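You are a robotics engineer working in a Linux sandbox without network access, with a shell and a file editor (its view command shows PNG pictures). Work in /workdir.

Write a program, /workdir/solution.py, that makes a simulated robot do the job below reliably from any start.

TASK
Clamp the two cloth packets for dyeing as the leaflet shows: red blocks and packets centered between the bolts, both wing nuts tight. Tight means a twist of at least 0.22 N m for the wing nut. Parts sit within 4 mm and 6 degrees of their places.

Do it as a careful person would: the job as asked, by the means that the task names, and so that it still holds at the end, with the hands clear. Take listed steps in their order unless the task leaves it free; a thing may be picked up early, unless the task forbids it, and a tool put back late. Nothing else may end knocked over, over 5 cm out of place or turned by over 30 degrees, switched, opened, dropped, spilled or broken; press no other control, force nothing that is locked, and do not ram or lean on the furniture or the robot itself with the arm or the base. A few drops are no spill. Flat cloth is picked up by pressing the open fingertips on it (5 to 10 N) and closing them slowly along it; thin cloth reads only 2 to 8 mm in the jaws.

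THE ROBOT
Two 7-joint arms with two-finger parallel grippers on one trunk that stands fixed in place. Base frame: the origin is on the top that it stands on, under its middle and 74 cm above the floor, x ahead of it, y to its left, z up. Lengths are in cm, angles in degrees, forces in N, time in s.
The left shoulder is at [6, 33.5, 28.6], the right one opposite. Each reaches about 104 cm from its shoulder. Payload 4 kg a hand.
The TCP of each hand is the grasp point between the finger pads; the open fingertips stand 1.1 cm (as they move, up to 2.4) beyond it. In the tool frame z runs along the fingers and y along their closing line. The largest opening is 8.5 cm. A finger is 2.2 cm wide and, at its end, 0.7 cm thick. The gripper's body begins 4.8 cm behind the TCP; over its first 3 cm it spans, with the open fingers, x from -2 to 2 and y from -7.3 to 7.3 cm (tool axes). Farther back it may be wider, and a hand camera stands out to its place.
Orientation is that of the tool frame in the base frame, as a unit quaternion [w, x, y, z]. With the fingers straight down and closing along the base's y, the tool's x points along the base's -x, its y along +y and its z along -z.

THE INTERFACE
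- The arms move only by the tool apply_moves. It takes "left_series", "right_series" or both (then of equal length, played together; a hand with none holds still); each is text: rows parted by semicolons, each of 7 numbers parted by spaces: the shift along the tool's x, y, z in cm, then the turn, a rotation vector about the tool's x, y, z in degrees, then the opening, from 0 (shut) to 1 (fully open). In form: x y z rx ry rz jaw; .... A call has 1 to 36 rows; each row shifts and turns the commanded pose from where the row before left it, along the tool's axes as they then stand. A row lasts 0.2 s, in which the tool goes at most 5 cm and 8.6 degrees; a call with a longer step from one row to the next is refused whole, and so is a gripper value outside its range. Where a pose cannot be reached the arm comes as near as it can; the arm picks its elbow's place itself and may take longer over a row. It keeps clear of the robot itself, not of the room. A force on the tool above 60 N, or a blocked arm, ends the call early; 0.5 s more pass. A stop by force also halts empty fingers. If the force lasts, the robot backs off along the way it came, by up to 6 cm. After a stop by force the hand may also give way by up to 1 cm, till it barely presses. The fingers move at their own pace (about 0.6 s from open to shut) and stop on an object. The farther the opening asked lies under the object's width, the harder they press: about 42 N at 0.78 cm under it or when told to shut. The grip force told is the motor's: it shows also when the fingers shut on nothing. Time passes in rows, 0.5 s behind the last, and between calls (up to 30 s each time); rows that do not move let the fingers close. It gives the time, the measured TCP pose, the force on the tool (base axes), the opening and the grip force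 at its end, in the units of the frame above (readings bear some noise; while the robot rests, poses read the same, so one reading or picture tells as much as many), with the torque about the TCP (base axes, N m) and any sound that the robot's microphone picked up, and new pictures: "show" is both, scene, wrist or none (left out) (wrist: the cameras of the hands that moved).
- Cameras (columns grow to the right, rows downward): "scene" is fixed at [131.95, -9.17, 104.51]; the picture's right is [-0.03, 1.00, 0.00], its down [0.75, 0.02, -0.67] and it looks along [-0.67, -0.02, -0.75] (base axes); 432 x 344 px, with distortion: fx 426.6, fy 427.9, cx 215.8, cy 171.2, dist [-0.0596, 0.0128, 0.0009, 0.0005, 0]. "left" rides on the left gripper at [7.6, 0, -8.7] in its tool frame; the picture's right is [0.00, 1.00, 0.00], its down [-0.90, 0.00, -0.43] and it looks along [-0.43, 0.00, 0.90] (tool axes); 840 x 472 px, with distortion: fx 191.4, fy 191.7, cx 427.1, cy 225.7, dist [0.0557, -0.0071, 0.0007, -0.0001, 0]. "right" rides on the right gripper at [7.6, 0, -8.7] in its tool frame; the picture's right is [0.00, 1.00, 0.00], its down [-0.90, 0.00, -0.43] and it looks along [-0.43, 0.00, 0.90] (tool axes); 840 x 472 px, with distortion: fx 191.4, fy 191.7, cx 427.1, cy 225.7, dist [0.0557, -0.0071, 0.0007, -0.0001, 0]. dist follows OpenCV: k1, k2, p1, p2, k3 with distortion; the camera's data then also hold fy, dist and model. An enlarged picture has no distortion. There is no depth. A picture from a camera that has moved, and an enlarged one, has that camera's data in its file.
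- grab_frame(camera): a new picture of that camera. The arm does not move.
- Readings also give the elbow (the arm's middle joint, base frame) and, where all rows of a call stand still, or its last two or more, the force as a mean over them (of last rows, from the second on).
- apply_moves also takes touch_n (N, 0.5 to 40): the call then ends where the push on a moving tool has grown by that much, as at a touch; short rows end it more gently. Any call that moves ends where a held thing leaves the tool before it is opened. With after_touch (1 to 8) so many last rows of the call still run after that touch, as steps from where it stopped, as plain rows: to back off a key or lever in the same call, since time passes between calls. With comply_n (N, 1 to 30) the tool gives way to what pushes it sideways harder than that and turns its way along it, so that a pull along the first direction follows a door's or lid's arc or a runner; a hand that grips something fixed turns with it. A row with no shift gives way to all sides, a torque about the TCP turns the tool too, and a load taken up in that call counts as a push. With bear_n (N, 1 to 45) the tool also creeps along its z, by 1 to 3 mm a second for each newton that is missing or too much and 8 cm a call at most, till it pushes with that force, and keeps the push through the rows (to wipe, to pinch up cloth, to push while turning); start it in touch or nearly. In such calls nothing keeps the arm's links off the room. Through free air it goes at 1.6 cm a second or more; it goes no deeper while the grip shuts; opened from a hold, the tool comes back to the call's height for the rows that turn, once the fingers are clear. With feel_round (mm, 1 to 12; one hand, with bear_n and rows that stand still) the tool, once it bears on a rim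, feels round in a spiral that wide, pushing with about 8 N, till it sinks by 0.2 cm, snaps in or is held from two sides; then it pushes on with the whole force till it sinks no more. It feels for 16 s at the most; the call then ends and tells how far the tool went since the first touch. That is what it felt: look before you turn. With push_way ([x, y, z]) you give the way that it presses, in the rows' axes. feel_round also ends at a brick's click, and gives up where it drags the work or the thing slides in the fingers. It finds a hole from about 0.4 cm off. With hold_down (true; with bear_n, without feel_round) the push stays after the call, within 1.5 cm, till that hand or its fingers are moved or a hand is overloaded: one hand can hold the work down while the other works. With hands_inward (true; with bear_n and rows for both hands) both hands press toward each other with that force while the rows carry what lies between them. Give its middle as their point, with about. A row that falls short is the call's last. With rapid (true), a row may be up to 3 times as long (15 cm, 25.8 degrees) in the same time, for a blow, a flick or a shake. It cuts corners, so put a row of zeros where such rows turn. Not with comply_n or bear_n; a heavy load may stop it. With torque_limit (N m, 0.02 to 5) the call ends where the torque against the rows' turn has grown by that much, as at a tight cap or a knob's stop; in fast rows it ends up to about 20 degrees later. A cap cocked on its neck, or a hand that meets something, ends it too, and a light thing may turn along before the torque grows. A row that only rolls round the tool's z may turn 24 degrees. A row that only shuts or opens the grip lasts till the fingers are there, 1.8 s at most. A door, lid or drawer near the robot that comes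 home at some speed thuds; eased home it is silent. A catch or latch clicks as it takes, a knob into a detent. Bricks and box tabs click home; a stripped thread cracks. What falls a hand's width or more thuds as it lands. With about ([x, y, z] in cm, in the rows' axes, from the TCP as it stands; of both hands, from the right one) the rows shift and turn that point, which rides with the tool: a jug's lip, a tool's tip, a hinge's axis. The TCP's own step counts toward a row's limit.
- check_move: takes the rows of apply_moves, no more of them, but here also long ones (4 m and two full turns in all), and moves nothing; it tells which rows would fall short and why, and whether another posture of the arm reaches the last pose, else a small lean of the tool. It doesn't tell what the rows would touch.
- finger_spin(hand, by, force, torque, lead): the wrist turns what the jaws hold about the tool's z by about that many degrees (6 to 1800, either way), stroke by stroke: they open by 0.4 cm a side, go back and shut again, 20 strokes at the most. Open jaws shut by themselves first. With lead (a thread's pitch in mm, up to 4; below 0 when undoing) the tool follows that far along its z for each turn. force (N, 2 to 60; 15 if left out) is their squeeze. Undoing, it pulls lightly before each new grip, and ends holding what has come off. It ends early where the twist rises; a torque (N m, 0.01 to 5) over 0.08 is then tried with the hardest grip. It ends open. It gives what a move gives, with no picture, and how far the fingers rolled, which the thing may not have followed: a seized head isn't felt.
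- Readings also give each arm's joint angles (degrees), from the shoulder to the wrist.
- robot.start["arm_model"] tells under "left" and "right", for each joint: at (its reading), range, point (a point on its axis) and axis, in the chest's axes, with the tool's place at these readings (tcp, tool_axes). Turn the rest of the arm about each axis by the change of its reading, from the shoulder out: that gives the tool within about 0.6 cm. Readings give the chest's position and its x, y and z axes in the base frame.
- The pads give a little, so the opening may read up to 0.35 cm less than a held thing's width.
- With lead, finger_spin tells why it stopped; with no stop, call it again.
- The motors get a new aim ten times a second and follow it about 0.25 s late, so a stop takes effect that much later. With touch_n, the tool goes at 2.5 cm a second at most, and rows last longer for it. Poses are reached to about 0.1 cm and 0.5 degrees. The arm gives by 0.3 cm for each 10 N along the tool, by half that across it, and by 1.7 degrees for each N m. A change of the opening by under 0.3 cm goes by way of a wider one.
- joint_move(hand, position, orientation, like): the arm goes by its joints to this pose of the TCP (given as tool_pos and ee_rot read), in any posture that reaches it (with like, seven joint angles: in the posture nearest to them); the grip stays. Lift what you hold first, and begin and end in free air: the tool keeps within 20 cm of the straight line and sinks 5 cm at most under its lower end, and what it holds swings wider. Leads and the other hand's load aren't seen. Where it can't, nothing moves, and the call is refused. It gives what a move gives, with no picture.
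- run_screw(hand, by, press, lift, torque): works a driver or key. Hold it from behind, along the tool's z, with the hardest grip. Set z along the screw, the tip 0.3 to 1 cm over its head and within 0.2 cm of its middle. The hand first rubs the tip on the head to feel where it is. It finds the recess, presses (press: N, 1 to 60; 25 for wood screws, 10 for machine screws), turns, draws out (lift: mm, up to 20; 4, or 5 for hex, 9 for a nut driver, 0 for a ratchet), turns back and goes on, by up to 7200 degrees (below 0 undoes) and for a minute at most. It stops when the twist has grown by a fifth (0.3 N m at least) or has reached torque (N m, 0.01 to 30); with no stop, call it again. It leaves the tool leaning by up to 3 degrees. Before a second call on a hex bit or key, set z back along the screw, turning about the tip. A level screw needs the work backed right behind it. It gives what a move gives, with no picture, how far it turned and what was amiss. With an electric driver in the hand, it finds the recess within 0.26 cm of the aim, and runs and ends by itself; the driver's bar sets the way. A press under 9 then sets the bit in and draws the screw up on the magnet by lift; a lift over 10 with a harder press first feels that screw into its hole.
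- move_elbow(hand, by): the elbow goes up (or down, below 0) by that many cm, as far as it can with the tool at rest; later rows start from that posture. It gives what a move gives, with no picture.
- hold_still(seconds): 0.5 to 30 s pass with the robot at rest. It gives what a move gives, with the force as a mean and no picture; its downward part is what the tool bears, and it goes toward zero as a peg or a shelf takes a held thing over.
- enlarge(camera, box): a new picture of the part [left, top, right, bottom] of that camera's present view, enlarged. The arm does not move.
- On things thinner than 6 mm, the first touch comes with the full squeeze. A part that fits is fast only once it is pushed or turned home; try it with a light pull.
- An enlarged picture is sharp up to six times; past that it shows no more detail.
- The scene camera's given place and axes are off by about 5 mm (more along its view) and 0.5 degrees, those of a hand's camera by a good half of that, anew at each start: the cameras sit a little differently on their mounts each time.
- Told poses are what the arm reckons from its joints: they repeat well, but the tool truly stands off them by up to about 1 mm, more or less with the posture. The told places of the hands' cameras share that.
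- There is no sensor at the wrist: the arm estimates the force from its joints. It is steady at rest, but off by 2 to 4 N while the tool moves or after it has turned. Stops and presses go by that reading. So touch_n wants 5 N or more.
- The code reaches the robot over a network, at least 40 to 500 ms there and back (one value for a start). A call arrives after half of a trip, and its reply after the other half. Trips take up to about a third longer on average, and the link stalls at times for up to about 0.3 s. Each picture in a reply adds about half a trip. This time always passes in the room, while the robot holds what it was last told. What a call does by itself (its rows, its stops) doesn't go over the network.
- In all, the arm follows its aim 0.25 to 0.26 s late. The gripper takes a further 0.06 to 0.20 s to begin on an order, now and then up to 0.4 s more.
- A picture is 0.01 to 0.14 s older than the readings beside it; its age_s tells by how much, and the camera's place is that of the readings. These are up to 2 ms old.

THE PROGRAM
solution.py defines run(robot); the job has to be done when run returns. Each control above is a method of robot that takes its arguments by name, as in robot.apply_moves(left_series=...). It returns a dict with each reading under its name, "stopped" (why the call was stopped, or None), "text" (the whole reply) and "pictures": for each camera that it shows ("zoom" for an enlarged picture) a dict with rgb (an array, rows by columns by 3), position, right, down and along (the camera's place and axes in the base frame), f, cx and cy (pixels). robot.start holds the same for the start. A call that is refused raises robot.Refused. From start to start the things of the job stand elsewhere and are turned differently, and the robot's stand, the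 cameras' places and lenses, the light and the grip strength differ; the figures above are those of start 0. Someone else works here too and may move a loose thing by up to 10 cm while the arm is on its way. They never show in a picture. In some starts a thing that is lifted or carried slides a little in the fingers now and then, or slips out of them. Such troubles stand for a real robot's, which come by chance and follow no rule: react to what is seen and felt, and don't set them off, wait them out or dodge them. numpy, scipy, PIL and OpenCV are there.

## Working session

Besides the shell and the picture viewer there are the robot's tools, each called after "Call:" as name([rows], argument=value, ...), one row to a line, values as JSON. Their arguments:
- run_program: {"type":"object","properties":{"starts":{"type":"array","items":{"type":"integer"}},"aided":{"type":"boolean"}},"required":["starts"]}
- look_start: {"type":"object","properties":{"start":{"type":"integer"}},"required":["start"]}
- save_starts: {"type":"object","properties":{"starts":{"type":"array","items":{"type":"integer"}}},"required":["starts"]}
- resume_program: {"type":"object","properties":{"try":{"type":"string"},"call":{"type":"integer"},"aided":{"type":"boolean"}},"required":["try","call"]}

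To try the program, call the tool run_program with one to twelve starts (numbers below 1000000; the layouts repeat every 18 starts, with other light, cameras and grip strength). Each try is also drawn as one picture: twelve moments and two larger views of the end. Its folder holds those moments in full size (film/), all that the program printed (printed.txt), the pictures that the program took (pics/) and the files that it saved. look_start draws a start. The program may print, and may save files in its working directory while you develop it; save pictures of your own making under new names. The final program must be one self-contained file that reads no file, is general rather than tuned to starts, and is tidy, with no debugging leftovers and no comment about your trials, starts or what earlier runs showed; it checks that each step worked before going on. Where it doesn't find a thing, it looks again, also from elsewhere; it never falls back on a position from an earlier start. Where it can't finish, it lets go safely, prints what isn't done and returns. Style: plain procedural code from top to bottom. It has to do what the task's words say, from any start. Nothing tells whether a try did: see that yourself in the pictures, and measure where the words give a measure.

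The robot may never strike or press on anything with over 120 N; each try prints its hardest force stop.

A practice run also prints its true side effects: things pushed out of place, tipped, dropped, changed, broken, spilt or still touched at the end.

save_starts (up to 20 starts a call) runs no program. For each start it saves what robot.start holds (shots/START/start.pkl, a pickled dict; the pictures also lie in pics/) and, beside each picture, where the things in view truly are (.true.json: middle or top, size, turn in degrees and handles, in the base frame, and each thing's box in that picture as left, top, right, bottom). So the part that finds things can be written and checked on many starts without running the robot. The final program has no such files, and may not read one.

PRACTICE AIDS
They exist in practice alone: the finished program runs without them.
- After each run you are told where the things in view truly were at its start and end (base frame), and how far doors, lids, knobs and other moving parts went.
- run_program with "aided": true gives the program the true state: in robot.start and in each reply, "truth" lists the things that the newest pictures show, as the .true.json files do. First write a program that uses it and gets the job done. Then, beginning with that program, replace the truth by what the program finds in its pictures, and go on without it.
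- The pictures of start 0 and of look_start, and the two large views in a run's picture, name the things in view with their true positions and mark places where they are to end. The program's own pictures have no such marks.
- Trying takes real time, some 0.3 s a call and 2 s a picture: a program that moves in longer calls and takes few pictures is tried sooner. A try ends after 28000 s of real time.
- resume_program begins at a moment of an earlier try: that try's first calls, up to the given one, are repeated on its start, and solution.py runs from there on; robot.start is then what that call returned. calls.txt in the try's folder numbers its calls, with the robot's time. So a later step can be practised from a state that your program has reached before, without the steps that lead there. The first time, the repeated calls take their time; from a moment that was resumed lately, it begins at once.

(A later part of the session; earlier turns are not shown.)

```bash
cd /workdir && ls && wc -l src/*.py && cat src/a_base.py
```

```text
__pycache__
build.sh
c11.npy
dev
ed.py
fin.py
lst.py
lst2.py
mkexp.py
mont.py
nl.py
nz.py
pics
rp.py
runs
shots
solution.py
src
start0
t1.py
t10.py
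t11.py
t12.py
t2.py
t3.py
t4.py
t5.py
t6.py
t7.py
t8.py
t9.py
tl.py
view
   270 src/a_base.py
   274 src/b_vision.py
   657 src/c_task.py
    76 src/hooks.py
  1207 src/main.py
  2484 total
"""Clamps two cloth packets for dyeing, in the order that the leaflet shows.

Lengths are in cm, angles in degrees. A pose is a 4 x 4 matrix in the robot's base frame. A part's
frame lies in the middle of its underside, with x along its length. A step that goes wrong raises
RuntimeError; the hand then lets go, looks for the part anew and tries again.
"""
import itertools

import cv2
import numpy as np
from scipy.ndimage import gaussian_filter1d
from scipy.optimize import least_squares
from scipy.spatial.transform import Rotation

# The kit: colour, length, width and height of each part (of a wing nut: its hub).
KIT = {
    'base': ('wood', 22.0, 9.0, 2.2),
    'block': ('red', 4.55, 4.55, 1.3),
    'white packet': ('white', 10.2, 5.15, 1.6),
    'yellow packet': ('yellow', 10.2, 5.15, 1.6),
    'bar': ('wood', 20.4, 4.0, 1.6),
    'washer': ('white', 2.4, 2.4, 0.2),
    'nut': ('yellow', 1.54, 1.54, 1.1),
}
ROUND = ('block', 'washer', 'nut')
MAT_HALF = np.array([43.0, 16.5])
MAT_TOP, STICK_TOP, BASE_TOP, BOLT_TOP = 1.1, 1.9, 3.3, 11.8
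BOLT_X, BOLT_END_RADIUS, RING_RADIUS = 8.0, 0.31, 2.4
HOLE_RADIUS = {'bar': 0.48, 'washer': 0.44, 'nut': 0.425}
WING = [(0.6, 0.3), (1.7, 0.6), (1.97, 1.75), (1.75, 2.05), (1.15, 2.05), (0.6, 1.15)]
FLAT_ANGLE = 22.5       # from a nut's wings to the nearest flat of its hub
PITCH = 0.125
NUT_OPENING = 5.4       # lets the fingers pass round the wings
TWIST = 0.42            # N m that a nut must bear, with a margin over what is asked

# The leaflet's steps: the part, the height that it rests at, and its bolt (0: between the bolts).
STEPS = [('block', 3.3, 0), ('white packet', 4.6, 0), ('yellow packet', 6.2, 0), ('block', 7.8, 0),
         ('bar', 9.1, 0), ('washer', 10.7, 1), ('washer', 10.7, -1), ('nut', 11.7, 1), ('nut', 11.7, -1)]
NUT_STARTED, NUT_LOW = 11.56, 10.94     # a nut's height once the thread has taken it, and over its washer

# Tones as log(red / green) and log(green / blue), counted from the tone of the mat.
TONES = {'mat': (0.02, 0.01), 'white': (0.24, 0.25), 'wood': (0.43, 0.50), 'yellow': (0.35, 0.85),
         'red': (1.05, 0.41)}

HANDS = ('left', 'right')
ARM_REACH, WRIST_TO_TCP, FULL_OPENING = 73.0, 31.0, 8.5
CAMERA_X, CAMERA_Z = 7.6, -8.7
CRUISE, HIGH = 18.0, 33.0
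EASY_POSTURE = [0, 25, 0, 85, 0, 70, 0]
FINGERS_DOWN = np.diag([1.0, -1.0, -1.0, 1.0])

state = {}


# ---------------------------------------------------------------- geometry

def wrap(angle, period=360):
    return (angle + period / 2) % period - period / 2


def shift(x=0.0, y=0.0, z=0.0, rx=0.0, ry=0.0, rz=0.0):
    """The pose made of a shift and a rotation vector."""
    pose = np.eye(4)
    pose[:3, :3] = Rotation.from_rotvec([rx, ry, rz], degrees=True).as_matrix()
    pose[:3, 3] = x, y, z
    return pose


def numbers(pose):
    """The shift and the rotation vector of a pose."""
    return np.r_[pose[:3, 3], Rotation.from_matrix(pose[:3, :3]).as_rotvec(degrees=True)]


def between(first, second):
    """The second pose in the frame of the first."""
    return np.linalg.inv(first) @ second


def transform(pose, points):
    return np.asarray(points) @ pose[:3, :3].T + pose[:3, 3]


def heading(pose):
    return np.degrees(np.arctan2(pose[1, 0], pose[0, 0]))


def tilt(pose):
    return np.degrees(np.arccos(min(1.0, abs(pose[2, 2]))))


def apart(first, second):
    """The distance of two poses over the table."""
    return np.linalg.norm(first[:2, 3] - second[:2, 3])


def upright(point, angle=0.0):
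    return shift(*point, rz=angle)


def at_height(pose, z):
    return shift(z=z - pose[2, 3]) @ pose


def on_base(x, z):
    """The pose on the long axis of the clamp's base, x from its middle, at height z."""
    return at_height(state['base'] @ shift(x), z)


def off_mat(points):
    """How far the points lie outside the mat; below 0 on it."""
    return (abs(transform(np.linalg.inv(state['mat']), points)[..., :2]) - MAT_HALF).max(axis=-1)


# ---------------------------------------------------------------- arms

def call(name, **arguments):
    reply = getattr(state['robot'], name)(**arguments)
    state['now'].update(reply)
    return reply


def tool(hand):
    """The measured pose of the TCP."""
    w, x, y, z = state['now'][hand + '_ee_rot']
    return shift(*state['now'][hand + '_tool_pos'], *Rotation.from_quat([x, y, z, w]).as_rotvec(degrees=True))


def opening(hand):
    return state['now'][hand + '_grip_width']


def tip_depth(width):
    """How far the fingertips stand beyond the TCP at this opening."""
    return np.sqrt(5.7 ** 2 - (width / 2 - 0.55) ** 2) - 3.28


def outward(hand, pose):
    """The direction from the hand's shoulder to the pose."""
    x, y, _ = pose[:3, 3] - state['shoulder'][hand]
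    return np.degrees(np.arctan2(y, x))


def swing(hand, pose):
    """How far the camera's side of the hand is turned from outward; the wrist ends near 180."""
    return wrap(heading(pose) - outward(hand, pose))


def spare_reach(hand, pose):
    """How much farther out over the table the arm could bring this tool pose."""
    wrist = pose[:3, 3] - WRIST_TO_TCP * pose[:3, 2] - state['shoulder'][hand]
    return np.sqrt(max(0.0, ARM_REACH ** 2 - wrist[2] ** 2)) - np.linalg.norm(wrist[:2])


def within_reach(hand, pose):
    """The tool pose, drawn toward the shoulder as far as the arm needs it."""
    wrist = pose[:2, 3] - WRIST_TO_TCP * pose[:2, 2] - state['shoulder'][hand][:2]
    return shift(*wrist / np.linalg.norm(wrist) * min(0.0, spare_reach(hand, pose))) @ pose


def play(hand, course, **options):
    """Runs the hand through (pose, opening) pairs, a row each. Returns why it stopped, or None."""
    for first in range(0, len(course), 36):
        aim, rows = state['aim'][hand], []
        for pose, width in course[first:first + 36]:
            row = np.round(numbers(between(aim, pose)), 2)
            aim = aim @ shift(*row)
            rows.append(' '.join('%.2f' % value for value in row) + ' %.3f' % min(1.0, width / FULL_OPENING))
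            state['jaw'][hand] = width
        stopped = call('apply_moves', **{hand + '_series': ';'.join(rows)}, **options)['stopped']
        miss = numbers(between(aim, tool(hand)))
        if np.linalg.norm(miss[3:]) > 2:
            aim = tool(hand)
        elif stopped or 'bear_n' in options or np.linalg.norm(miss[:3]) > 0.4:
            aim = aim @ shift(*miss[:3])
        state['aim'][hand] = aim
        if stopped:
            return stopped
    return None


def line(hand, start, goal, stride):
    """Poses from start to goal, a row apart, on the way round that the wrist allows."""
    joint = state['wrist_way'][hand] * state['now'][hand + '_joint angles'][6]
    begin = swing(hand, start)
    if start is state['aim'][hand]:
        begin = joint + wrap(begin - joint)
    turn = swing(hand, goal) - begin + wrap(outward(hand, goal) - outward(hand, start))
    lean = numbers(between(shift(rz=turn) @ start, goal))[3:]
    way = goal[:3, 3] - start[:3, 3]
    count = int(max(np.linalg.norm(way) / stride, (abs(turn) + np.linalg.norm(lean)) / 8.3)) + 1
    poses = []
    for share in np.arange(1, count + 1) / count:
        pose = shift(rz=turn * share) @ start @ shift(0, 0, 0, *lean * share)
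        pose[:3, 3] = start[:3, 3] + way * share
        poses.append(pose)
    return poses


def move(hand, *goals, width=None, stride=4.5):
    """Moves through free air by way of these poses, with a pause at each corner."""
    start, poses = state['aim'][hand], []
    for goal in goals:
        if np.abs(numbers(between(start, goal))).max() > 0.01 or goal is goals[-1]:
            poses += poses[-1:] + line(hand, start, goal, stride)
            start = goal
    stopped = play(hand, [(pose, state['jaw'][hand] if width is None else width) for pose in poses])
    if stopped:
        raise RuntimeError('a move was stopped: ' + stopped)


def set_opening(hand, width):
    play(hand, [(state['aim'][hand], width)] * 2)


def settle(hand, goal, tolerance):
    """Nudges the hand till it measures right over the goal."""
    for _ in range(5):
        error = goal[:3, 3] - tool(hand)[:3, 3]
        turn = wrap(heading(goal) - heading(tool(hand)))
        if np.linalg.norm(error[:2]) + 0.1 * abs(turn) < tolerance:
            return
        aim = state['aim'][hand]
        nudged = shift(rz=0.8 * turn) @ aim
        nudged[:3, 3] = aim[:3, 3] + 0.8 * error
        move(hand, nudged)
    if apart(goal, tool(hand)) > 0.3:
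        raise RuntimeError('the arm does not reach its place')


def lower(hand, depth, force, stride=0.1):
    """Goes straight down by depth (below 0: up), or till the hand meets this force."""
    aim = state['aim'][hand]
    poses = [shift(z=-z) @ aim for z in np.linspace(0, depth, int(abs(depth) / stride) + 2)[1:]]
    return play(hand, [(pose, state['jaw'][hand]) for pose in poses], touch_n=force)


def way_up(hand, z):
    """The pose over the hand, at height z or higher."""
    aim = state['aim'][hand]
    return within_reach(hand, at_height(aim, max(z, aim[2, 3])))


def wound_up(hand, limit):
    """Whether the shoulder and the upper arm have turned far against each other."""
    joints = state['now'][hand + '_joint angles']
    return max(abs(joints[0]), abs(joints[2])) > limit


def park(hand):
    """Takes the hand up and out to its own side, high enough to pass over the leaflet."""
    x, y, _ = state['shoulder'][hand]
    rest = upright([x + 43, y + np.sign(y) * 12, HIGH], np.sign(y) * 15) @ FINGERS_DOWN
    move(hand, way_up(hand, CRUISE), way_up(hand, HIGH), rest)
    if wound_up(hand, 60):
        turn = np.roll(Rotation.from_matrix(rest[:3, :3]).as_quat(), 1)
        call('joint_move', hand=hand, position=rest[:3, 3].tolist(), orientation=turn.tolist(), like=EASY_POSTURE)
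        state['aim'][hand] = tool(hand)
    state['working'].discard(hand)


def travel(hand, goal, width=None):
    """Goes up, across and down to the goal, once the other hand is out of the way."""
    for other in state['working'] - {hand}:
        park(other)
    if wound_up(hand, 120) and not state['held']:
        park(hand)
    state['working'].add(hand)
    start = way_up(hand, CRUISE)
    across = within_reach(hand, at_height(goal, max(start[2, 3], goal[2, 3])))
    move(hand, start, across, within_reach(hand, goal), width=width, stride=3.5 if state['held'] else 4.5)
```

```bash
cd /workdir && cat src/b_vision.py
```

```text
# ---------------------------------------------------------------- pictures

def as_view(picture, camera):
    """A picture with the corrected pose of its camera and a mask for each tone."""
    view = dict(picture, told=np.eye(4))
    view['told'][:3] = np.column_stack([picture[key] for key in ('right', 'down', 'along', 'position')])
    if camera in HANDS:
        view['told'][:3, 3] = transform(tool(camera), [CAMERA_X, 0, CAMERA_Z])
    view['pose'] = view['told'] @ state['mount'].get(camera, np.eye(4))
    view['rgb'] = np.asarray(picture['rgb'], np.float32)
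    logs = np.log(cv2.GaussianBlur(view['rgb'], (0, 0), 0.8) + 4)
    tone = np.dstack([logs[..., 0] - logs[..., 1], logs[..., 1] - logs[..., 2], logs.mean(axis=2)])
    blue = (tone[..., 0] < -0.05) & (tone[..., 1] < -0.08) & (tone[..., 2] > 3.5)
    if blue.mean() > 0.05 or (camera not in state['mat_tone'] and blue.any()):
        state['mat_tone'][camera] = np.median(tone[blue], axis=0)
    tone -= state['mat_tone'].get(camera, (-0.15, -0.2, 4.8))
    nearest = np.argmin([np.hypot(tone[..., 0] - a, tone[..., 1] - b) for a, b in TONES.values()], axis=0)
    for index, name in enumerate(TONES):
        darkest = {'white': -0.2, 'wood': -0.7, 'red': -1.4}.get(name, -1.0)
        view[name] = np.float32((nearest == index) & (tone[..., 2] > darkest))
    return view


def project(view, points):
    """The pixels that show these points; far outside the picture for what lies out of sight."""
    local = transform(np.linalg.inv(view['pose']), points)
    x, y = np.moveaxis(local[..., :2] / np.maximum(local[..., 2:], 1e-3), -1, 0)
    k1, k2, p1, p2, k3 = view.get('dist', np.zeros(5))
    r2 = np.minimum(x * x + y * y, 7.0)
    gain = 1 + r2 * (k1 + r2 * (k2 + r2 * k3))
    x, y = x * gain + 2 * p1 * x * y + p2 * (r2 + 2 * x * x), y * gain + 2 * p2 * x * y + p1 * (r2 + 2 * y * y)
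    pixels = np.stack([view['cx'] + view['f'] * x, view['cy'] + view.get('fy', view['f']) * y], axis=-1)
    return np.clip(pixels, -1e4, 1e4)


def sample(image, pixels):
    return cv2.remap(image, np.float32(pixels), None, cv2.INTER_LINEAR)


def grid(pose, half, cell):
    """The points of a square in the pose's x-y plane; rows run along y, columns along x."""
    ticks = np.arange(-round(half / cell), round(half / cell) + 1) * cell
    x, y = np.meshgrid(ticks, ticks)
    return transform(pose, np.dstack([x, y, np.zeros_like(x)]))


def box(pose, half_x, half_y, low=0.0, high=0.0):
    return transform(pose, list(itertools.product((-half_x, half_x), (-half_y, half_y), (low, high))))


def look(camera):
    return as_view(call('grab_frame', camera=camera)['pictures'][camera], camera)


def look_at(hand, points):
    """An enlarged picture of these points from the hand's camera."""
    lens = dict(state['lens'][hand], pose=tool(hand) @ state['lens'][hand]['in_tool'] @ state['mount'][hand])
    size = np.array(lens['rgb'].shape[1::-1], float)
    pixels = np.clip(project(lens, points), 0, size)
    half = size / 2 * np.clip((np.ptp(pixels, axis=0) / size).max(), 1 / 6, 1)
    middle = np.clip((pixels.min(axis=0) + pixels.max(axis=0)) / 2, half, size - half)
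    frame = [int(value) for value in np.r_[middle - half, middle + half]]
    return as_view(call('enlarge', camera=hand, box=frame)['pictures']['zoom'], hand)


# ---------------------------------------------------------------- fitting shapes to pictures

def circle(radius, z=0.0, x=0.0):
    angles = np.linspace(0, 2 * np.pi, 48, endpoint=False)
    return np.column_stack([x + radius * np.cos(angles), radius * np.sin(angles), np.full(48, z)])


def bodies(kind):
    """The convex pieces of a part, each as its corners."""
    _, length, width, height = KIT[kind]
    if kind not in ROUND:
        return [box(np.eye(4), length / 2, width / 2, 0, height)]
    pieces = [np.vstack([circle(width / 2), circle(width / 2, height - (0.07 if kind == 'nut' else 0))])]
    if kind == 'nut':
        pieces += [np.array([(side * x, y, z) for x, z in WING for y in (-0.19, 0.19)]) for side in (-1, 1)]
    return pieces


def holes(kind):
    """The upper rims of a part's holes."""
    places = (-BOLT_X, BOLT_X) if kind == 'bar' else (0,)
    return [circle(HOLE_RADIUS[kind], KIT[kind][3], x) for x in places] if kind in HOLE_RADIUS else []


def outline(view, pose, pieces, rims):
    """Points on the pieces' joint silhouette and on the rims, and their normals in the picture."""
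    hulls = []
    for corners in pieces + rims:
        pixels = np.float32(project(view, transform(pose, corners)))
        order = cv2.convexHull(pixels, returnPoints=False)[:, 0]
        hulls.append((corners[order], pixels[order]))
    points, normals = [], []
    for index, (corners, pixels) in enumerate(hulls):
        sides = np.roll(pixels, -1, axis=0) - pixels
        lengths = np.linalg.norm(sides, axis=1) + 1e-6
        count = 80 if index == 0 else 36
        along = np.interp((np.arange(count) + 0.5) / count * lengths.sum(), np.r_[0, np.cumsum(lengths)],
                          np.arange(len(lengths) + 1))
        for side, share in zip(along.astype(int), along % 1):
            pixel = tuple(float(value) for value in pixels[side] + share * sides[side])
            others = [hull for other, (_, hull) in enumerate(hulls[:len(pieces)]) if other != index < len(pieces)]
            if all(cv2.pointPolygonTest(hull, pixel, False) < 0 for hull in others):
                points.append(corners[side] + share * (corners[(side + 1) % len(corners)] - corners[side]))
                normals.append(np.array([sides[side, 1], -sides[side, 0]]) / lengths[side])
    return np.array(points), np.array(normals)


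def fit(view, tone, pieces, rims, start, give, bands):
    """Fits a shape to the edges of a tone's mask, or to any edges if the tone is 'rgb'.

    give tells how freely each of the pose's six numbers may change; each of the bands is how far
    one round searches. Returns the pose and the share of the outline that lies on an edge.
    """
    change, give = np.zeros(6), np.array(give, float)
    for band in bands:
        pose = start @ shift(*change * give)
        points, normals = outline(view, pose, pieces, rims)
        scale = view['f'] / np.maximum(transform(between(view['pose'], pose), points)[:, 2], 1.0)
        pixels = project(view, transform(pose, points))
        offsets = np.linspace(-band, band, 41) * scale[:, None]
        lines = pixels[:, None] + normals[:, None] * offsets[..., None]
        slope = gaussian_filter1d(sample(view[tone], lines), 2, axis=1, order=1)
        slope = np.linalg.norm(slope, axis=2) / 40 if tone == 'rgb' else -slope
        best = (slope * np.exp(-0.5 * np.linspace(-1, 1, 41) ** 2)).argmax(axis=1)
        rows = np.arange(len(points))
        inside = sample(np.ones_like(view['mat']), lines).min(axis=1) > 0.99
        seen = inside & (slope[rows, best] > 0.02) & (best > 1) & (best < 39)
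        found = lines[rows, best]

        def misses(values):
            moved = project(view, transform(start @ shift(*values * give), points))
            return (((moved - found) * normals).sum(axis=1) / scale)[seen]

        change = least_squares(lambda values: np.r_[misses(values) / (band / 5), 0.5 * values], change,
                               loss='cauchy').x
    return start @ shift(*change * give), (np.abs(misses(change)) < band / 3).sum() / len(points)


def find_circle(view, near, radius, reach):
    """The circle of this radius in the plane of the pose near, within reach of it, or None."""
    cell = radius / 16
    image = cv2.GaussianBlur(sample(view['rgb'], project(view, grid(near, reach + 1.3 * radius, cell))), (0, 0), 1.0)
    gx, gy = cv2.Sobel(image, -1, 1, 0) / 8, cv2.Sobel(image, -1, 0, 1) / 8
    xx, xy, yy = (gx * gx).sum(axis=2), (gx * gy).sum(axis=2), (gy * gy).sum(axis=2)
    x, y = np.meshgrid(np.arange(-20.0, 21), np.arange(-20.0, 21))
    r2 = x * x + y * y + 1e-6
    ring = np.exp(-0.5 * (np.sqrt(r2) - 16) ** 2)
    ring /= ring.sum() * r2
    votes = (cv2.filter2D((xx - yy) / (xx + yy + 12), -1, ring * (x * x - y * y))
             + cv2.filter2D(2 * xy / (xx + yy + 12), -1, ring * 2 * x * y))[20:-20, 20:-20]
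    row, column = np.array(np.unravel_index(votes.argmax(), votes.shape)) - len(votes) // 2
    start = near @ shift(column * cell, row * cell)
    pose, share = fit(view, 'rgb', [], [circle(radius)], start, (radius, radius, 1, 0, 0, 0),
                      (0.25 * radius, 0.15 * radius))
    if votes.max() < 0.35 or share < 0.45:
        return None
    eye, middle = transform(np.linalg.inv(near), [view['pose'][:3, 3], pose[:3, 3]])
    return near @ shift(*eye + (middle - eye) * eye[2] / (eye[2] - middle[2]))


def footprint(kind, angle, cell):
    """On a grid round the part's middle, how far each cell lies outside the part."""
    _, length, width, _ = KIT[kind]
    x, y, _ = np.moveaxis(grid(shift(rz=-angle), length / 2 + 4.5, cell), -1, 0)
    return np.hypot(x, y) - width / 2 if kind in ROUND else np.maximum(abs(x) - length / 2, abs(y) - width / 2)


def mean_under(image, mask):
    return cv2.filter2D(image, -1, np.float32(mask / mask.sum()), borderType=cv2.BORDER_CONSTANT)


def off_clamp(view):
    """A mask of the pixels in which the clamp, as far as it is built, does not show."""
    mask = np.ones_like(view['mat'])
    stack = box(state['base'], 10.4 if state['top'] > 10 else 5.4, 2.8, 0, state['top'] - MAT_TOP)
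    for corners in box(state['base'], 11.2, 4.7, 0, 2.3), stack:
        cv2.fillConvexPoly(mask, cv2.convexHull(np.int32(project(view, corners))), 0)
    return mask


def spot(view, kind, near, half, loose=False):
    """Rough poses of a part that lies at the height of near and within half of it, the best first.

    A loose part is sought off the clamp, on the mat or close by it.
    """
    tone, length, width, height = KIT[kind]
    cell, gap, weight, least = (0.1, 0.5, 2.0, 0.3) if length < 3 else (0.25, 0.4, 1.0, 0.4 if kind == 'base' else 0.55)
    points = grid(upright(near[:3, 3] + [0, 0, height / 2]), half + length / 2 + 2, cell)
    pixels = project(view, points)
    own, mat = sample(view[tone] * off_clamp(view) if loose else view[tone], pixels), sample(view['mat'], pixels)
    if loose:
        own *= off_mat(points) < (-0.3 if tone == 'white' else 9)
    angles = [0] if kind in ROUND else np.arange(0, 180, 5)
    scores = []
    for angle in angles:
        outside = footprint(kind, angle, cell)
        body = (outside < 0) & (outside > (-0.7 if kind == 'washer' else -width))
        rim = (outside > gap) & (outside < gap + 1.2)
        score = mean_under(own, body) - weight * mean_under(own, rim)
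        if kind in ('base', 'bar') or (loose and tone == 'white'):
            score *= np.minimum(1, 3 * mean_under(mat, rim))
        scores.append(score)
    best, turn = np.max(scores, axis=0), np.argmax(scores, axis=0)
    best[np.abs(points - near[:3, 3])[..., :2].max(axis=2) > half] = 0
    poses = []
    while len(poses) < 3 and best.max() > least:
        index = np.unravel_index(best.argmax(), best.shape)
        poses.append(upright([*points[index][:2], near[2, 3]], angles[turn[index]]))
        best[np.linalg.norm(points - points[index], axis=2) < max(2.2, 0.7 * length)] = 0
    return poses


def wing_angle(view, nut):
    """The direction of a nut's wings in a picture from above, or None unless both show."""
    level = upright(transform(nut, [0, 0, 1.8]))
    points = grid(level, 2.4, 0.04)
    offsets = (points - level[:3, 3])[..., :2]
    radius = np.linalg.norm(offsets, axis=2)
    wings = offsets[(sample(view['yellow'], project(view, points)) > 0.5) & (radius > 1.15) & (radius < 2.1)]
    if len(wings) < 100 or np.linalg.norm(wings.mean(axis=0)) > 0.9:
        return None
    (xx, xy), (_, yy) = np.cov(wings.T)
    return np.degrees(np.arctan2(2 * xy, xx - yy)) / 2


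def measure(view, kind, rough):
    """The exact pose of a part that lies flat near the rough pose, or None."""
    tone, _, width, height = KIT[kind]
    if kind in ('washer', 'nut'):
        top = find_circle(view, rough @ shift(z=height), width / 2 if kind == 'washer' else HOLE_RADIUS[kind], 0.9)
        if top is None:
            return None
        pose = top @ shift(z=-height)
        angle = wing_angle(view, pose) if kind == 'nut' else 0
        return None if angle is None else upright(pose[:3, 3], angle)
    pose, share = fit(view, tone, bodies(kind), [], rough, (1, 1, 0, 0, 0, 10 * (kind not in ROUND)), (1.2, 0.6, 0.4))
    return pose if share > 0.4 else None


def measure_held(view, kind, pose):
    """The exact pose of a part that the fingers took at this pose, or None if it is far from it."""
    tone, _, width, height = KIT[kind]
    if kind == 'washer':
        middle = pose @ shift(z=height)
        seen = find_circle(view, middle, width / 2, 1.0)
        if seen is None:
            return None
        # Its size tells the distance poorly. If it shows far off, it has slid down along the fingers.
        eye, point = between(middle, view['pose'])[:3, 3], between(middle, seen)[:3, 3]
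        ray = point - eye
        slid = eye - ray * (eye[:2] @ ray[:2]) / (ray[:2] @ ray[:2])
        return pose @ shift(*slid if slid[2] < -0.3 else 0.7 * point)
    if kind == 'nut':
        fits = [fit(view, tone, bodies(kind), [], pose @ shift(x), (0.3, 0.2, 0, 0, 0, 1), (0.3, 0.2, 0.12))
                for x in (0, -0.3, 0.3, 0.6)]
        rough, _ = max(fits, key=lambda found: found[1])
        seen, share = fit(view, 'rgb', bodies(kind), holes(kind), rough, (0.1, 0.1, 0, 0, 3, 3), (0.15, 0.1))
        return seen if share > 0.4 and apart(seen, pose) < 0.3 else None
    if kind == 'bar':
        hole = find_circle(view, pose @ shift(BOLT_X, 0, height), HOLE_RADIUS[kind], 2.0)
        if hole is None:
            return None
        pose, share = fit(view, 'rgb', bodies(kind), holes(kind), hole @ shift(-BOLT_X, 0, -height),
                          (0.3, 0.1, 0.3, 0, 5, 1), (0.5, 0.3, 0.15))
    else:
        pose, share = fit(view, tone, bodies(kind), [], pose, (1, 0.1, 0.1, 0, 3, 1), (1.2, 0.6, 0.4))
    return pose if share > 0.4 else None
```

```bash
cd /workdir && sed -n 1,420p src/c_task.py
```

```text
# ---------------------------------------------------------------- finding the clamp and the parts

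def best_hand(part, goal):
    """The hand that reaches the part and its goal best; the working one if both do."""
    def cost(hand):
        there = spare_reach(hand, at_height(part, 7.5) @ FINGERS_DOWN)
        back = spare_reach(hand, at_height(goal, CRUISE) @ FINGERS_DOWN)
        return max(0, 1 - there) + 8 * (back < 1) + 0.5 * (hand not in state['working'])
    return min(HANDS, key=cost)


def over(hand, pose, angle, back, z=CRUISE):
    """The tool pose with this heading that stands back from the pose, but not behind the mat."""
    frame = upright([*pose[:2, 3], z], angle) @ shift(-back)
    if state['mat'] is not None:
        behind = max(0.0, between(state['mat'], frame)[1, 3] - MAT_HALF[1])
        frame = shift(*-behind * state['mat'][:3, 1]) @ frame
    return within_reach(hand, frame @ FINGERS_DOWN)


def crosswise(hand):
    """The heading across the clamp's base that points away from the hand's shoulder."""
    away = outward(hand, state['base'])
    return away + wrap(heading(state['base']) + 90 - away, 180)


def overviews(middle):
    """Pictures of the table from high over several places."""
    for along, turn in (0, 0), (20, 0), (-20, 0), (10, 70), (-10, -70):
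        place = middle @ shift(along)
        hand = best_hand(place, place)
        away = outward(hand, place)
        travel(hand, over(hand, place, away + wrap(heading(middle) + 90 - away, 180) + turn, 0, HIGH - 4))
        yield look(hand)


def surveys(middle):
    """Pictures of the table, one after another: from where the cameras are, then from elsewhere."""
    for camera in sorted(state['working']) + ['scene']:
        yield look(camera)
    yield from overviews(middle)


def bolt_end(view, side, reach):
    """The pose of a bolt's end, or of the bore of the nut on it, or None."""
    if side in state['nuts']:
        return find_circle(view, on_base(side * BOLT_X, state['nuts'][side] + KIT['nut'][3]), HOLE_RADIUS['nut'], reach)
    return find_circle(view, on_base(side * BOLT_X, BOLT_TOP), BOLT_END_RADIUS, reach)


def fix_bolt(view, side):
    """Shifts the base's pose to where one bolt shows. Returns whether it does."""
    end = bolt_end(view, side, 0.8)
    if end is not None:
        state['base'] = shift(*(end - on_base(side * BOLT_X, 0))[:2, 3]) @ state['base']
    return end is not None


def fix_base(view, reach=0.8):
    """Takes the base's pose from its two bolts. Returns whether both show where they should."""
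    ends = [bolt_end(view, side, reach) for side in (1, -1)]
    if ends[0] is None or ends[1] is None or abs(apart(*ends) - 2 * BOLT_X) > 0.4 * reach:
        return False
    x, y, _ = ends[0][:3, 3] - ends[1][:3, 3]
    state['base'] = upright([*(ends[0][:2, 3] + ends[1][:2, 3]) / 2, MAT_TOP], np.degrees(np.arctan2(y, x)))
    return True


def adopt_base(view, near, half):
    """Takes the base's pose from its outline, if the picture shows it. Each bolt keeps its side."""
    for rough in spot(view, 'base', near, half)[:1]:
        pose = measure(view, 'base', rough)
        pose = rough if pose is None else pose
        state['base'] = upright(pose[:3, 3], heading(near) + wrap(heading(pose) - heading(near), 180))
        return True
    return False


def view_base(hand, turn=0, margin=1.0):
    """A picture of the clamp from above."""
    travel(hand, over(hand, state['base'], crosswise(hand) + turn, 5))
    ends = box(on_base(0, BOLT_TOP), BOLT_X + margin + 1, margin + 1)
    return look_at(hand, np.vstack([box(state['base'], 11 + margin, 4.5 + margin, 0, 2.2), ends]))


def sight_base(hand):
    """Looks down on the clamp and renews its pose; looks round for it if it has been moved."""
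    view = view_base(hand)
    if fix_base(view):
        return view
    last = state['base']
    for survey in surveys(last):
        if adopt_base(survey, last, 20):
            view = view_base(hand, margin=3)
            if adopt_base(view, state['base'], 3) and fix_base(view):
                return view
    state['base'] = last
    raise RuntimeError('the bolts are not to be seen')


def calibrate(hand):
    """Finds how the hand's camera truly sits, from three views of the ring and the bolts' ends."""
    marks = np.array([[0, 0, BASE_TOP], [BOLT_X, 0, BOLT_TOP], [-BOLT_X, 0, BOLT_TOP]]) - [0, 0, MAT_TOP]
    sightings = []
    for turn in 55, 0, -55, -25, 25:
        view = view_base(hand, turn, margin=1.5 if sightings else 3.5)
        if not adopt_base(view, state['base'], 4):
            return False
        circles = [find_circle(view, on_base(0, BASE_TOP), RING_RADIUS, 1.2), bolt_end(view, 1, 1.2), bolt_end(view, -1, 1.2)]
        sightings += [(view, mark, project(view, found[:3, 3])) for mark, found in zip(marks, circles) if found is not None]
        if len(sightings) < 9:
            continue
        give, start = np.array([0.4, 0.4, 0.4, 0.4, 0.4, 0.4, 2, 2, 5]), state['base']

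        def misses(values):
            mount, (x, y, angle) = shift(*(values * give)[:6]), (values * give)[6:]
            errors = []
            for seen, mark, pixel in sightings:
                point = transform(start @ shift(x, y, rz=angle), mark)
                scale = np.linalg.norm(point - seen['told'][:3, 3]) / seen['f']
                errors += list((project(dict(seen, pose=seen['told'] @ mount), point) - pixel) * scale)
            return np.array(errors)

        rough = least_squares(lambda values: np.r_[misses(values) / 0.02, values], np.zeros(9), loss='soft_l1').x
        best = least_squares(lambda values: np.r_[misses(values) / 0.02, values], rough, loss='cauchy').x
        if (np.abs(misses(best)) < 0.05).sum() >= 17:
            state['mount'][hand] = shift(*(best * give)[:6])
            x, y, angle = (best * give)[6:]
            state['base'] = start @ shift(x, y, rz=angle)
            return True
    return False


def find_base():
    """Finds the clamp's base and calibrates the cameras of both hands on it."""
    middle = upright([52, 0, MAT_TOP], 90)
    waiting = list(HANDS)
    for view in surveys(middle):
        if adopt_base(view, middle, 40):
            while waiting and calibrate(waiting[0]):
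                waiting.pop(0)
            if not waiting:
                return
    raise RuntimeError('the base of the clamp is not to be found')


def find_mat():
    """Finds the mat's middle and axes, with y toward the robot, where the leaflet stands."""
    points = grid(upright(state['base'][:3, 3]), 60, 0.4)
    for view in overviews(state['base']):
        mask = cv2.morphologyEx(np.uint8(sample(view['mat'], project(view, points)) > 0.5), cv2.MORPH_OPEN, np.ones((4, 4)))
        count, labels, sizes, _ = cv2.connectedComponentsWithStats(mask)
        patches = [index for index in range(1, count) if sizes[index, -1] > sizes[1:, -1].max() / 4]
        if patches:
            middle, sides, angle = cv2.minAreaRect(np.float32(points[np.isin(labels, patches)][:, :2]))
            if np.abs(np.sort(sides)[::-1] - 2 * MAT_HALF).max() < 5:
                mat = upright([*middle, MAT_TOP], angle + 90 * (sides[0] < sides[1]))
                state['mat'] = mat @ shift(rz=180 * (mat[:2, 1] @ middle > 0))
                return
    raise RuntimeError('the mat is not to be found')


def on_stick(view, washer):
    """Whether wood shows right beside the washer."""
    beside = transform(washer, [circle(radius) for radius in (1.5, 1.7, 1.9)])
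    return sample(view['wood'], project(view, beside)).mean() > 0.06


def examine(hand, kind, guess):
    """Looks straight down on a loose part. Returns its pose and the picture, or None."""
    _, length, width, _ = KIT[kind]
    for _ in range(2):
        away = outward(hand, guess)
        angle = away if kind in ROUND else away + wrap(heading(guess) + 90 * (kind == 'bar') - away, 180)
        travel(hand, over(hand, guess, angle, CAMERA_X))
        view = look_at(hand, box(guess, length / 2 + 5, width / 2 + 5))
        for rough in sorted(spot(view, kind, guess, 4, loose=True), key=lambda pose: apart(pose, guess)):
            rough = at_height(rough, MAT_TOP if off_mat(rough[:3, 3]) < 1 else 0)
            if kind == 'washer' and on_stick(view, rough):
                rough = at_height(rough, STICK_TOP)
            part = measure(view, kind, rough)
            if part is not None:
                break
        else:
            return None
        if apart(part, guess) < 2.5:
            break
        guess = part
    return part, view


def find_loose(kind, goal, guess):
    """Finds a part on the table. Returns the hand for it, its pose and a picture from above."""
    guesses = (rough for view in surveys(state['mat']) for rough in spot(view, kind, state['mat'], 48, loose=True)[:2])
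    for rough in itertools.chain([] if guess is None else [guess], guesses):
        hand = best_hand(rough, goal)
        found = examine(hand, kind, rough)
        if found:
            return (hand, *found)
    raise LookupError('no %s is to be found' % kind)


def find_on_clamp(hand, kind, level, side):
    """The pose of the part on the clamp, or None if it is not there."""
    if side:
        for _ in range(2):
            bolt = on_base(side * BOLT_X, BOLT_TOP)
            travel(hand, over(hand, bolt, outward(hand, bolt), CAMERA_X))
            view = look_at(hand, box(bolt, 3, 3))
            part = measure(view, kind, at_height(bolt, level))
            if part is not None:
                return part
            sight_base(hand)
            if apart(bolt, on_base(side * BOLT_X, 0)) < 0.5:
                break
        return None
    view = sight_base(hand)
    if kind == 'bar':
        pose, share = fit(view, 'rgb', bodies(kind), holes(kind), on_base(0, level), (0.2, 0.2, 0, 0, 0, 2), (0.4, 0.2))
        return pose if share > 0.4 else None
    for rough in spot(view, kind, on_base(0, level), 5):
        part = measure(view, kind, rough)
        if part is not None:
            return part
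    return None


# ---------------------------------------------------------------- picking and placing

def clearance(pose, width):
    """How far the hand at this pose, with what it holds, stays from the clamp and the leaflet."""
    balls = [(0, side * y, z, radius) for side in (-1, 1) for y, z, radius in
             ((width / 2 + 0.6, -0.5, 1.2), (width / 2 + 1.3, -3.2, 1.8), (4.7, -8, 2.1))]
    balls += [(0, 0, -8.5, 3.8), (CAMERA_X, 0, -10, 3.0), (0, 0, -18, 4.6)]
    if state['held']:
        kind, held = state['held']
        underside = itertools.product(np.linspace(-0.5, 0.5, 15) * KIT[kind][1], (-width / 2, 0, width / 2), [0])
        balls += [(*point, 0) for point in transform(held, list(underside))]
    middles, radii = transform(pose, np.array(balls)[:, :3]), np.array(balls)[:, 3]
    x, y, z = transform(np.linalg.inv(at_height(state['base'], 0)), middles).T
    blocks = [(abs(x) - 11, abs(y) - 4.5, z - BASE_TOP),
              (abs(x) - (10.2 if state['top'] > 10 else 5.2), abs(y) - 2.6, z - state['top']),
              (abs(abs(x) - BOLT_X) - 0.4, abs(y) - 0.4, z - BOLT_TOP)]
    gaps = [np.linalg.norm(np.maximum(block, 0), axis=0) for block in blocks]
    gaps.append(0.9 * (MAT_HALF[1] + 2.5 - transform(np.linalg.inv(state['mat']), middles)[:, 1]) + 0.43 * z)
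    return (np.min(gaps, axis=0) - radii).min()


def lies_flat(kind, part):
    return kind == 'washer' and abs(part[2, 3] - STICK_TOP) > 0.1


def plan_grasp(hand, kind, part, view):
    """The best tool pose and opening to take the part: in reach, clear of its neighbours, upright."""
    _, length, width, _ = KIT[kind]
    wide = width + (2.0 if length > 3 else 1.6)
    tips = part[2, 3] + {'bar': 0.05, 'washer': -0.6}.get(kind, 0.2)
    turns = {'block': range(0, 360, 15), 'nut': (-FLAT_ANGLE, 180 - FLAT_ANGLE)}.get(kind, (0, 180))
    alongs = (0, -1.5, 1.5, -3, 3) if kind == 'bar' else (0,)
    leans = list(itertools.product((0, -6, 6, -12, 12, -20, 20, -30, 30), (0, -4, 4, -8, 8)))
    if lies_flat(kind, part):
        # Level fingertips ride over a washer that lies flat; the corners of leaning ones catch it.
        wide, tips, turns, alongs, leans = width + 0.6, part[2, 3] + 0.3, range(0, 360, 15), (-0.75,), [(8, 0)]
    elif kind == 'washer':
        part = upright(part[:3, 3], heading(state['mat']) + 90)
    elif kind == 'block' and view is None:
        part = upright(part[:3, 3], heading(state['base']))
    x, y = np.meshgrid(np.linspace(-1.4, 1.4, 9), np.linspace(width / 2 + 0.45, wide / 2 + 1.1, 7))
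    fingers = np.vstack([np.dstack([x, side * y, 0 * x]) for side in (-1, 1)])
    if view is not None:
        ground = view['mat'] if part[2, 3] else view['white']
        taken = cv2.morphologyEx(1 - ground, cv2.MORPH_OPEN, np.ones((5, 5)))
    options = []
    for turn, along in itertools.product(turns, alongs):
        frame = part @ shift(rz=turn) @ shift(along)
        cost = abs(along) + abs(swing(hand, frame)) / 90 + 50 * (abs(swing(hand, frame)) > 150)
        if view is not None:
            cost += 40 * sample(taken, project(view, transform(frame, fingers))).mean()
        for pitch, roll in leans:
            drop = 1.1 * np.sin(np.radians(abs(pitch))) + width / 2 * np.sin(np.radians(abs(roll)))
            pose = at_height(frame, tips + 0.7 * drop + 0.5) @ shift(rx=roll, ry=pitch) @ FINGERS_DOWN @ shift(z=0.5 - tip_depth(width))
            short = max(0, -spare_reach(hand, shift(z=3.5) @ pose))
            tight = max(0, 0.3 - clearance(pose, wide)) if view is not None else max(0, abs(wrap(turn, 180)) - 1)
            options.append((cost + abs(pitch) / 4 + abs(roll) / 2 + 3 * bool(pitch or roll) + 30 * short + 20 * tight, pose))
    return min(options, key=lambda option: option[0])[1], wide


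def pick(hand, kind, part, view):
    """Takes the part. Returns its pose in the tool's frame."""
    _, length, width, height = KIT[kind]
    grasp, wide = plan_grasp(hand, kind, part, view)
    hover = shift(z=3.5) @ grasp
    travel(hand, hover, wide)
    check = measure(look_at(hand, box(part, length / 2 + 2, width / 2 + 2, 0, height)), kind, part)
    if check is None or apart(check, part) > 0.6:
        raise RuntimeError('the %s is no longer where it was' % kind)
    settle(hand, hover, 0.08 if length < 3 else 0.15)
    lower(hand, tool(hand)[2, 3] - grasp[2, 3], 8, stride=0.4)
    if tool(hand)[2, 3] > grasp[2, 3] + 0.45:
        raise RuntimeError('the fingers met something beside the %s' % kind)
    if lies_flat(kind, part):
        lower(hand, 0.9, 5)
    set_opening(hand, width - 0.38 if lies_flat(kind, part) else 0)
    if not width - 0.26 < opening(hand) < width + 0.6:
        raise RuntimeError('the fingers did not close well on the %s' % kind)
    x, _, z = between(tool(hand), part)[:3, 3]
    if kind in ROUND:
        part = upright(part[:3, 3], heading(grasp) + FLAT_ANGLE * (kind == 'nut'))
    else:
        part = upright(part[:3, 3], heading(grasp) + wrap(heading(part) - heading(grasp), 180))
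    lean = numbers(FINGERS_DOWN @ between(grasp, upright(part[:3, 3], heading(grasp))))[4]
    held = shift(x, 0, z) @ FINGERS_DOWN @ shift(ry=lean) @ shift(rz=FLAT_ANGLE * (kind == 'nut'))
    if lower(hand, -0.9, 10, stride=0.4):
        raise RuntimeError('the %s does not come free' % kind)
    state['held'] = (kind, held)
    move(hand, within_reach(hand, shift(z=max(1.6, 4 - part[2, 3])) @ state['aim'][hand]), stride=1.5)
    return held


def release(hand, width):
    set_opening(hand, width)
    state['held'] = None


def set_down(hand):
    """Lays the held part on a free piece of the mat, within easy reach, and returns that place."""
    kind, held = state['held']
    move(hand, way_up(hand, CRUISE), stride=3)
    start = tool(hand) @ held
    view = look(hand)
    points = grid(upright(state['base'][:3, 3]), 40, 0.5)
    free = cv2.morphologyEx(sample(view['mat'], project(view, points)), cv2.MORPH_CLOSE, np.ones((2, 2), np.uint8))
    local = transform(np.linalg.inv(state['base']), points)
    far = [np.linalg.norm(points[..., :2] - state['shoulder'][name][:2], axis=2) for name in (hand, *HANDS)]
    cost = (0.1 * np.linalg.norm(points - start[:3, 3], axis=2) + 3 * np.maximum(0, far[0] - 68)
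            + 0.3 * np.maximum(0, np.maximum(*far[1:]) - 68) + 0.5 * np.maximum(0, 35 - far[0]))
    cost += 3 * np.maximum(0, np.minimum(19 - abs(local[..., 0]), 11 - abs(local[..., 1])))
    options = []
    for turn in (0,) if kind in ROUND else (0, -15, 15, -30, 30, -45, 45):
        total = cost + abs(turn) / 30 + 100 * (1 - mean_under(free, footprint(kind, heading(start) + turn, 0.5) < 3))
        index = np.unravel_index(total.argmin(), total.shape)
        options.append((total[index], upright(points[index], heading(start) + turn)))
    place = min(options, key=lambda option: option[0])[1]
    travel(hand, shift(z=3) @ place @ np.linalg.inv(held))
    lower(hand, 3.6, 6, stride=0.2)
    release(hand, KIT[kind][2] + 2)
    move(hand, way_up(hand, CRUISE))
    return place


def let_go():
    """Frees the working hand after a mishap and lifts it clear. Returns where it laid a part."""
    laid = None
    for hand in sorted(state['working']):
        if state['held'] and opening(hand) > 0.5:
            laid = set_down(hand)
        elif state['jaw'][hand] < 2.2:
            release(hand, opening(hand) + 1.5)
        state['held'] = None
        move(hand, way_up(hand, CRUISE))
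    return laid


def carry(hand, goal, side):
    """Takes the held part low to the clamp's side, and from there no higher than needed to the goal."""
    def free(poses):
        return list(itertools.takewhile(lambda pose: clearance(pose, opening(hand)) > 0.9, poses))

    corner = state['aim'][hand]
    x, y, _ = between(state['base'], corner)[:3, 3]
    if abs(x) > 12 or abs(y) > 6:
        beside = goal.copy()
        beside[:3, 3] = *transform(state['base'], [side * BOLT_X, np.sign(y) * 10.5, 0])[:2], corner[2, 3]
        corner = ([corner] + free(line(hand, corner, within_reach(hand, beside), 2)))[-1]
    for z in np.arange(max(goal[2, 3], corner[2, 3]), CRUISE + 2):
        raised = [within_reach(hand, at_height(pose, z)) for pose in (corner, goal)]
        way = line(hand, *raised, 1.5)
        if len(free(way)) == len(way):
            break
    move(hand, corner, *raised, goal, stride=3)


def place(hand, kind, level, side):
    """Brings the held part to its place on the clamp and lets go once it rests there."""
    _, length, width, height = KIT[kind]
    away = outward(hand, on_base(side * BOLT_X, level))
    angle = away + wrap(heading(state['base']) - away, 180)
    near = 1 if abs(wrap(angle - heading(state['base']))) < 90 else -1
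    aside = shift(y=4 * near * np.sign(between(state['base'], tool(hand))[1, 3]) * (kind == 'bar'))
    if side:
        angle, near, aside = away + (125 + FLAT_ANGLE) * (kind == 'nut'), side, shift(-4, 1.5 * (kind == 'nut'))
    clear = BOLT_TOP + 1.2 if kind in HOLE_RADIUS else level + 2
    held = state['held'][1]
    carry(hand, within_reach(hand, upright(on_base(side * BOLT_X, clear)[:3, 3], angle) @ aside @ np.linalg.inv(held)), side)

    pose = tool(hand) @ held
    view = look_at(hand, np.vstack([box(pose, max(length / 2, 2) + 0.8, width / 2 + 0.6, -0.5, height + 1),
                                    box(on_base(near * BOLT_X, BOLT_TOP), 1.3, 1.3)]))
    pose = measure_held(view, kind, pose) if abs(opening(hand) - width) < 0.3 else None
    if pose is None:
        raise RuntimeError('the %s has shifted in the fingers' % kind)
    held = between(tool(hand), pose)
    state['held'] = (kind, held)
    if tilt(held) > {'nut': 6, 'washer': 40}.get(kind, 15):
        raise RuntimeError('the %s sits askew in the fingers' % kind)
    if not fix_bolt(view, near):
        raise RuntimeError('the bolt is no longer where it was')
    if tilt(held) < 3 or side:
        held = shift(*held[:3, 3]) @ FINGERS_DOWN @ shift(rz=heading(FINGERS_DOWN @ held))

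    target = upright(on_base(side * BOLT_X, clear - 0.6)[:3, 3], angle) @ np.linalg.inv(held)
    move(hand, shift(z=0.6) @ target, target, stride=2)
    settle(hand, target, 0.05 if kind in HOLE_RADIUS else 0.1)
    lower(hand, (tool(hand) @ held)[2, 3] - level + 0.6, 8 if kind == 'bar' else 6, stride=0.08 if side else 0.12)
    if (tool(hand) @ held)[2, 3] > (BOLT_TOP - 0.2 if kind == 'washer' else level + 0.6):
        raise RuntimeError('the %s does not go down to its place' % kind)
    if kind == 'nut':
        start_nut(hand, held)
```

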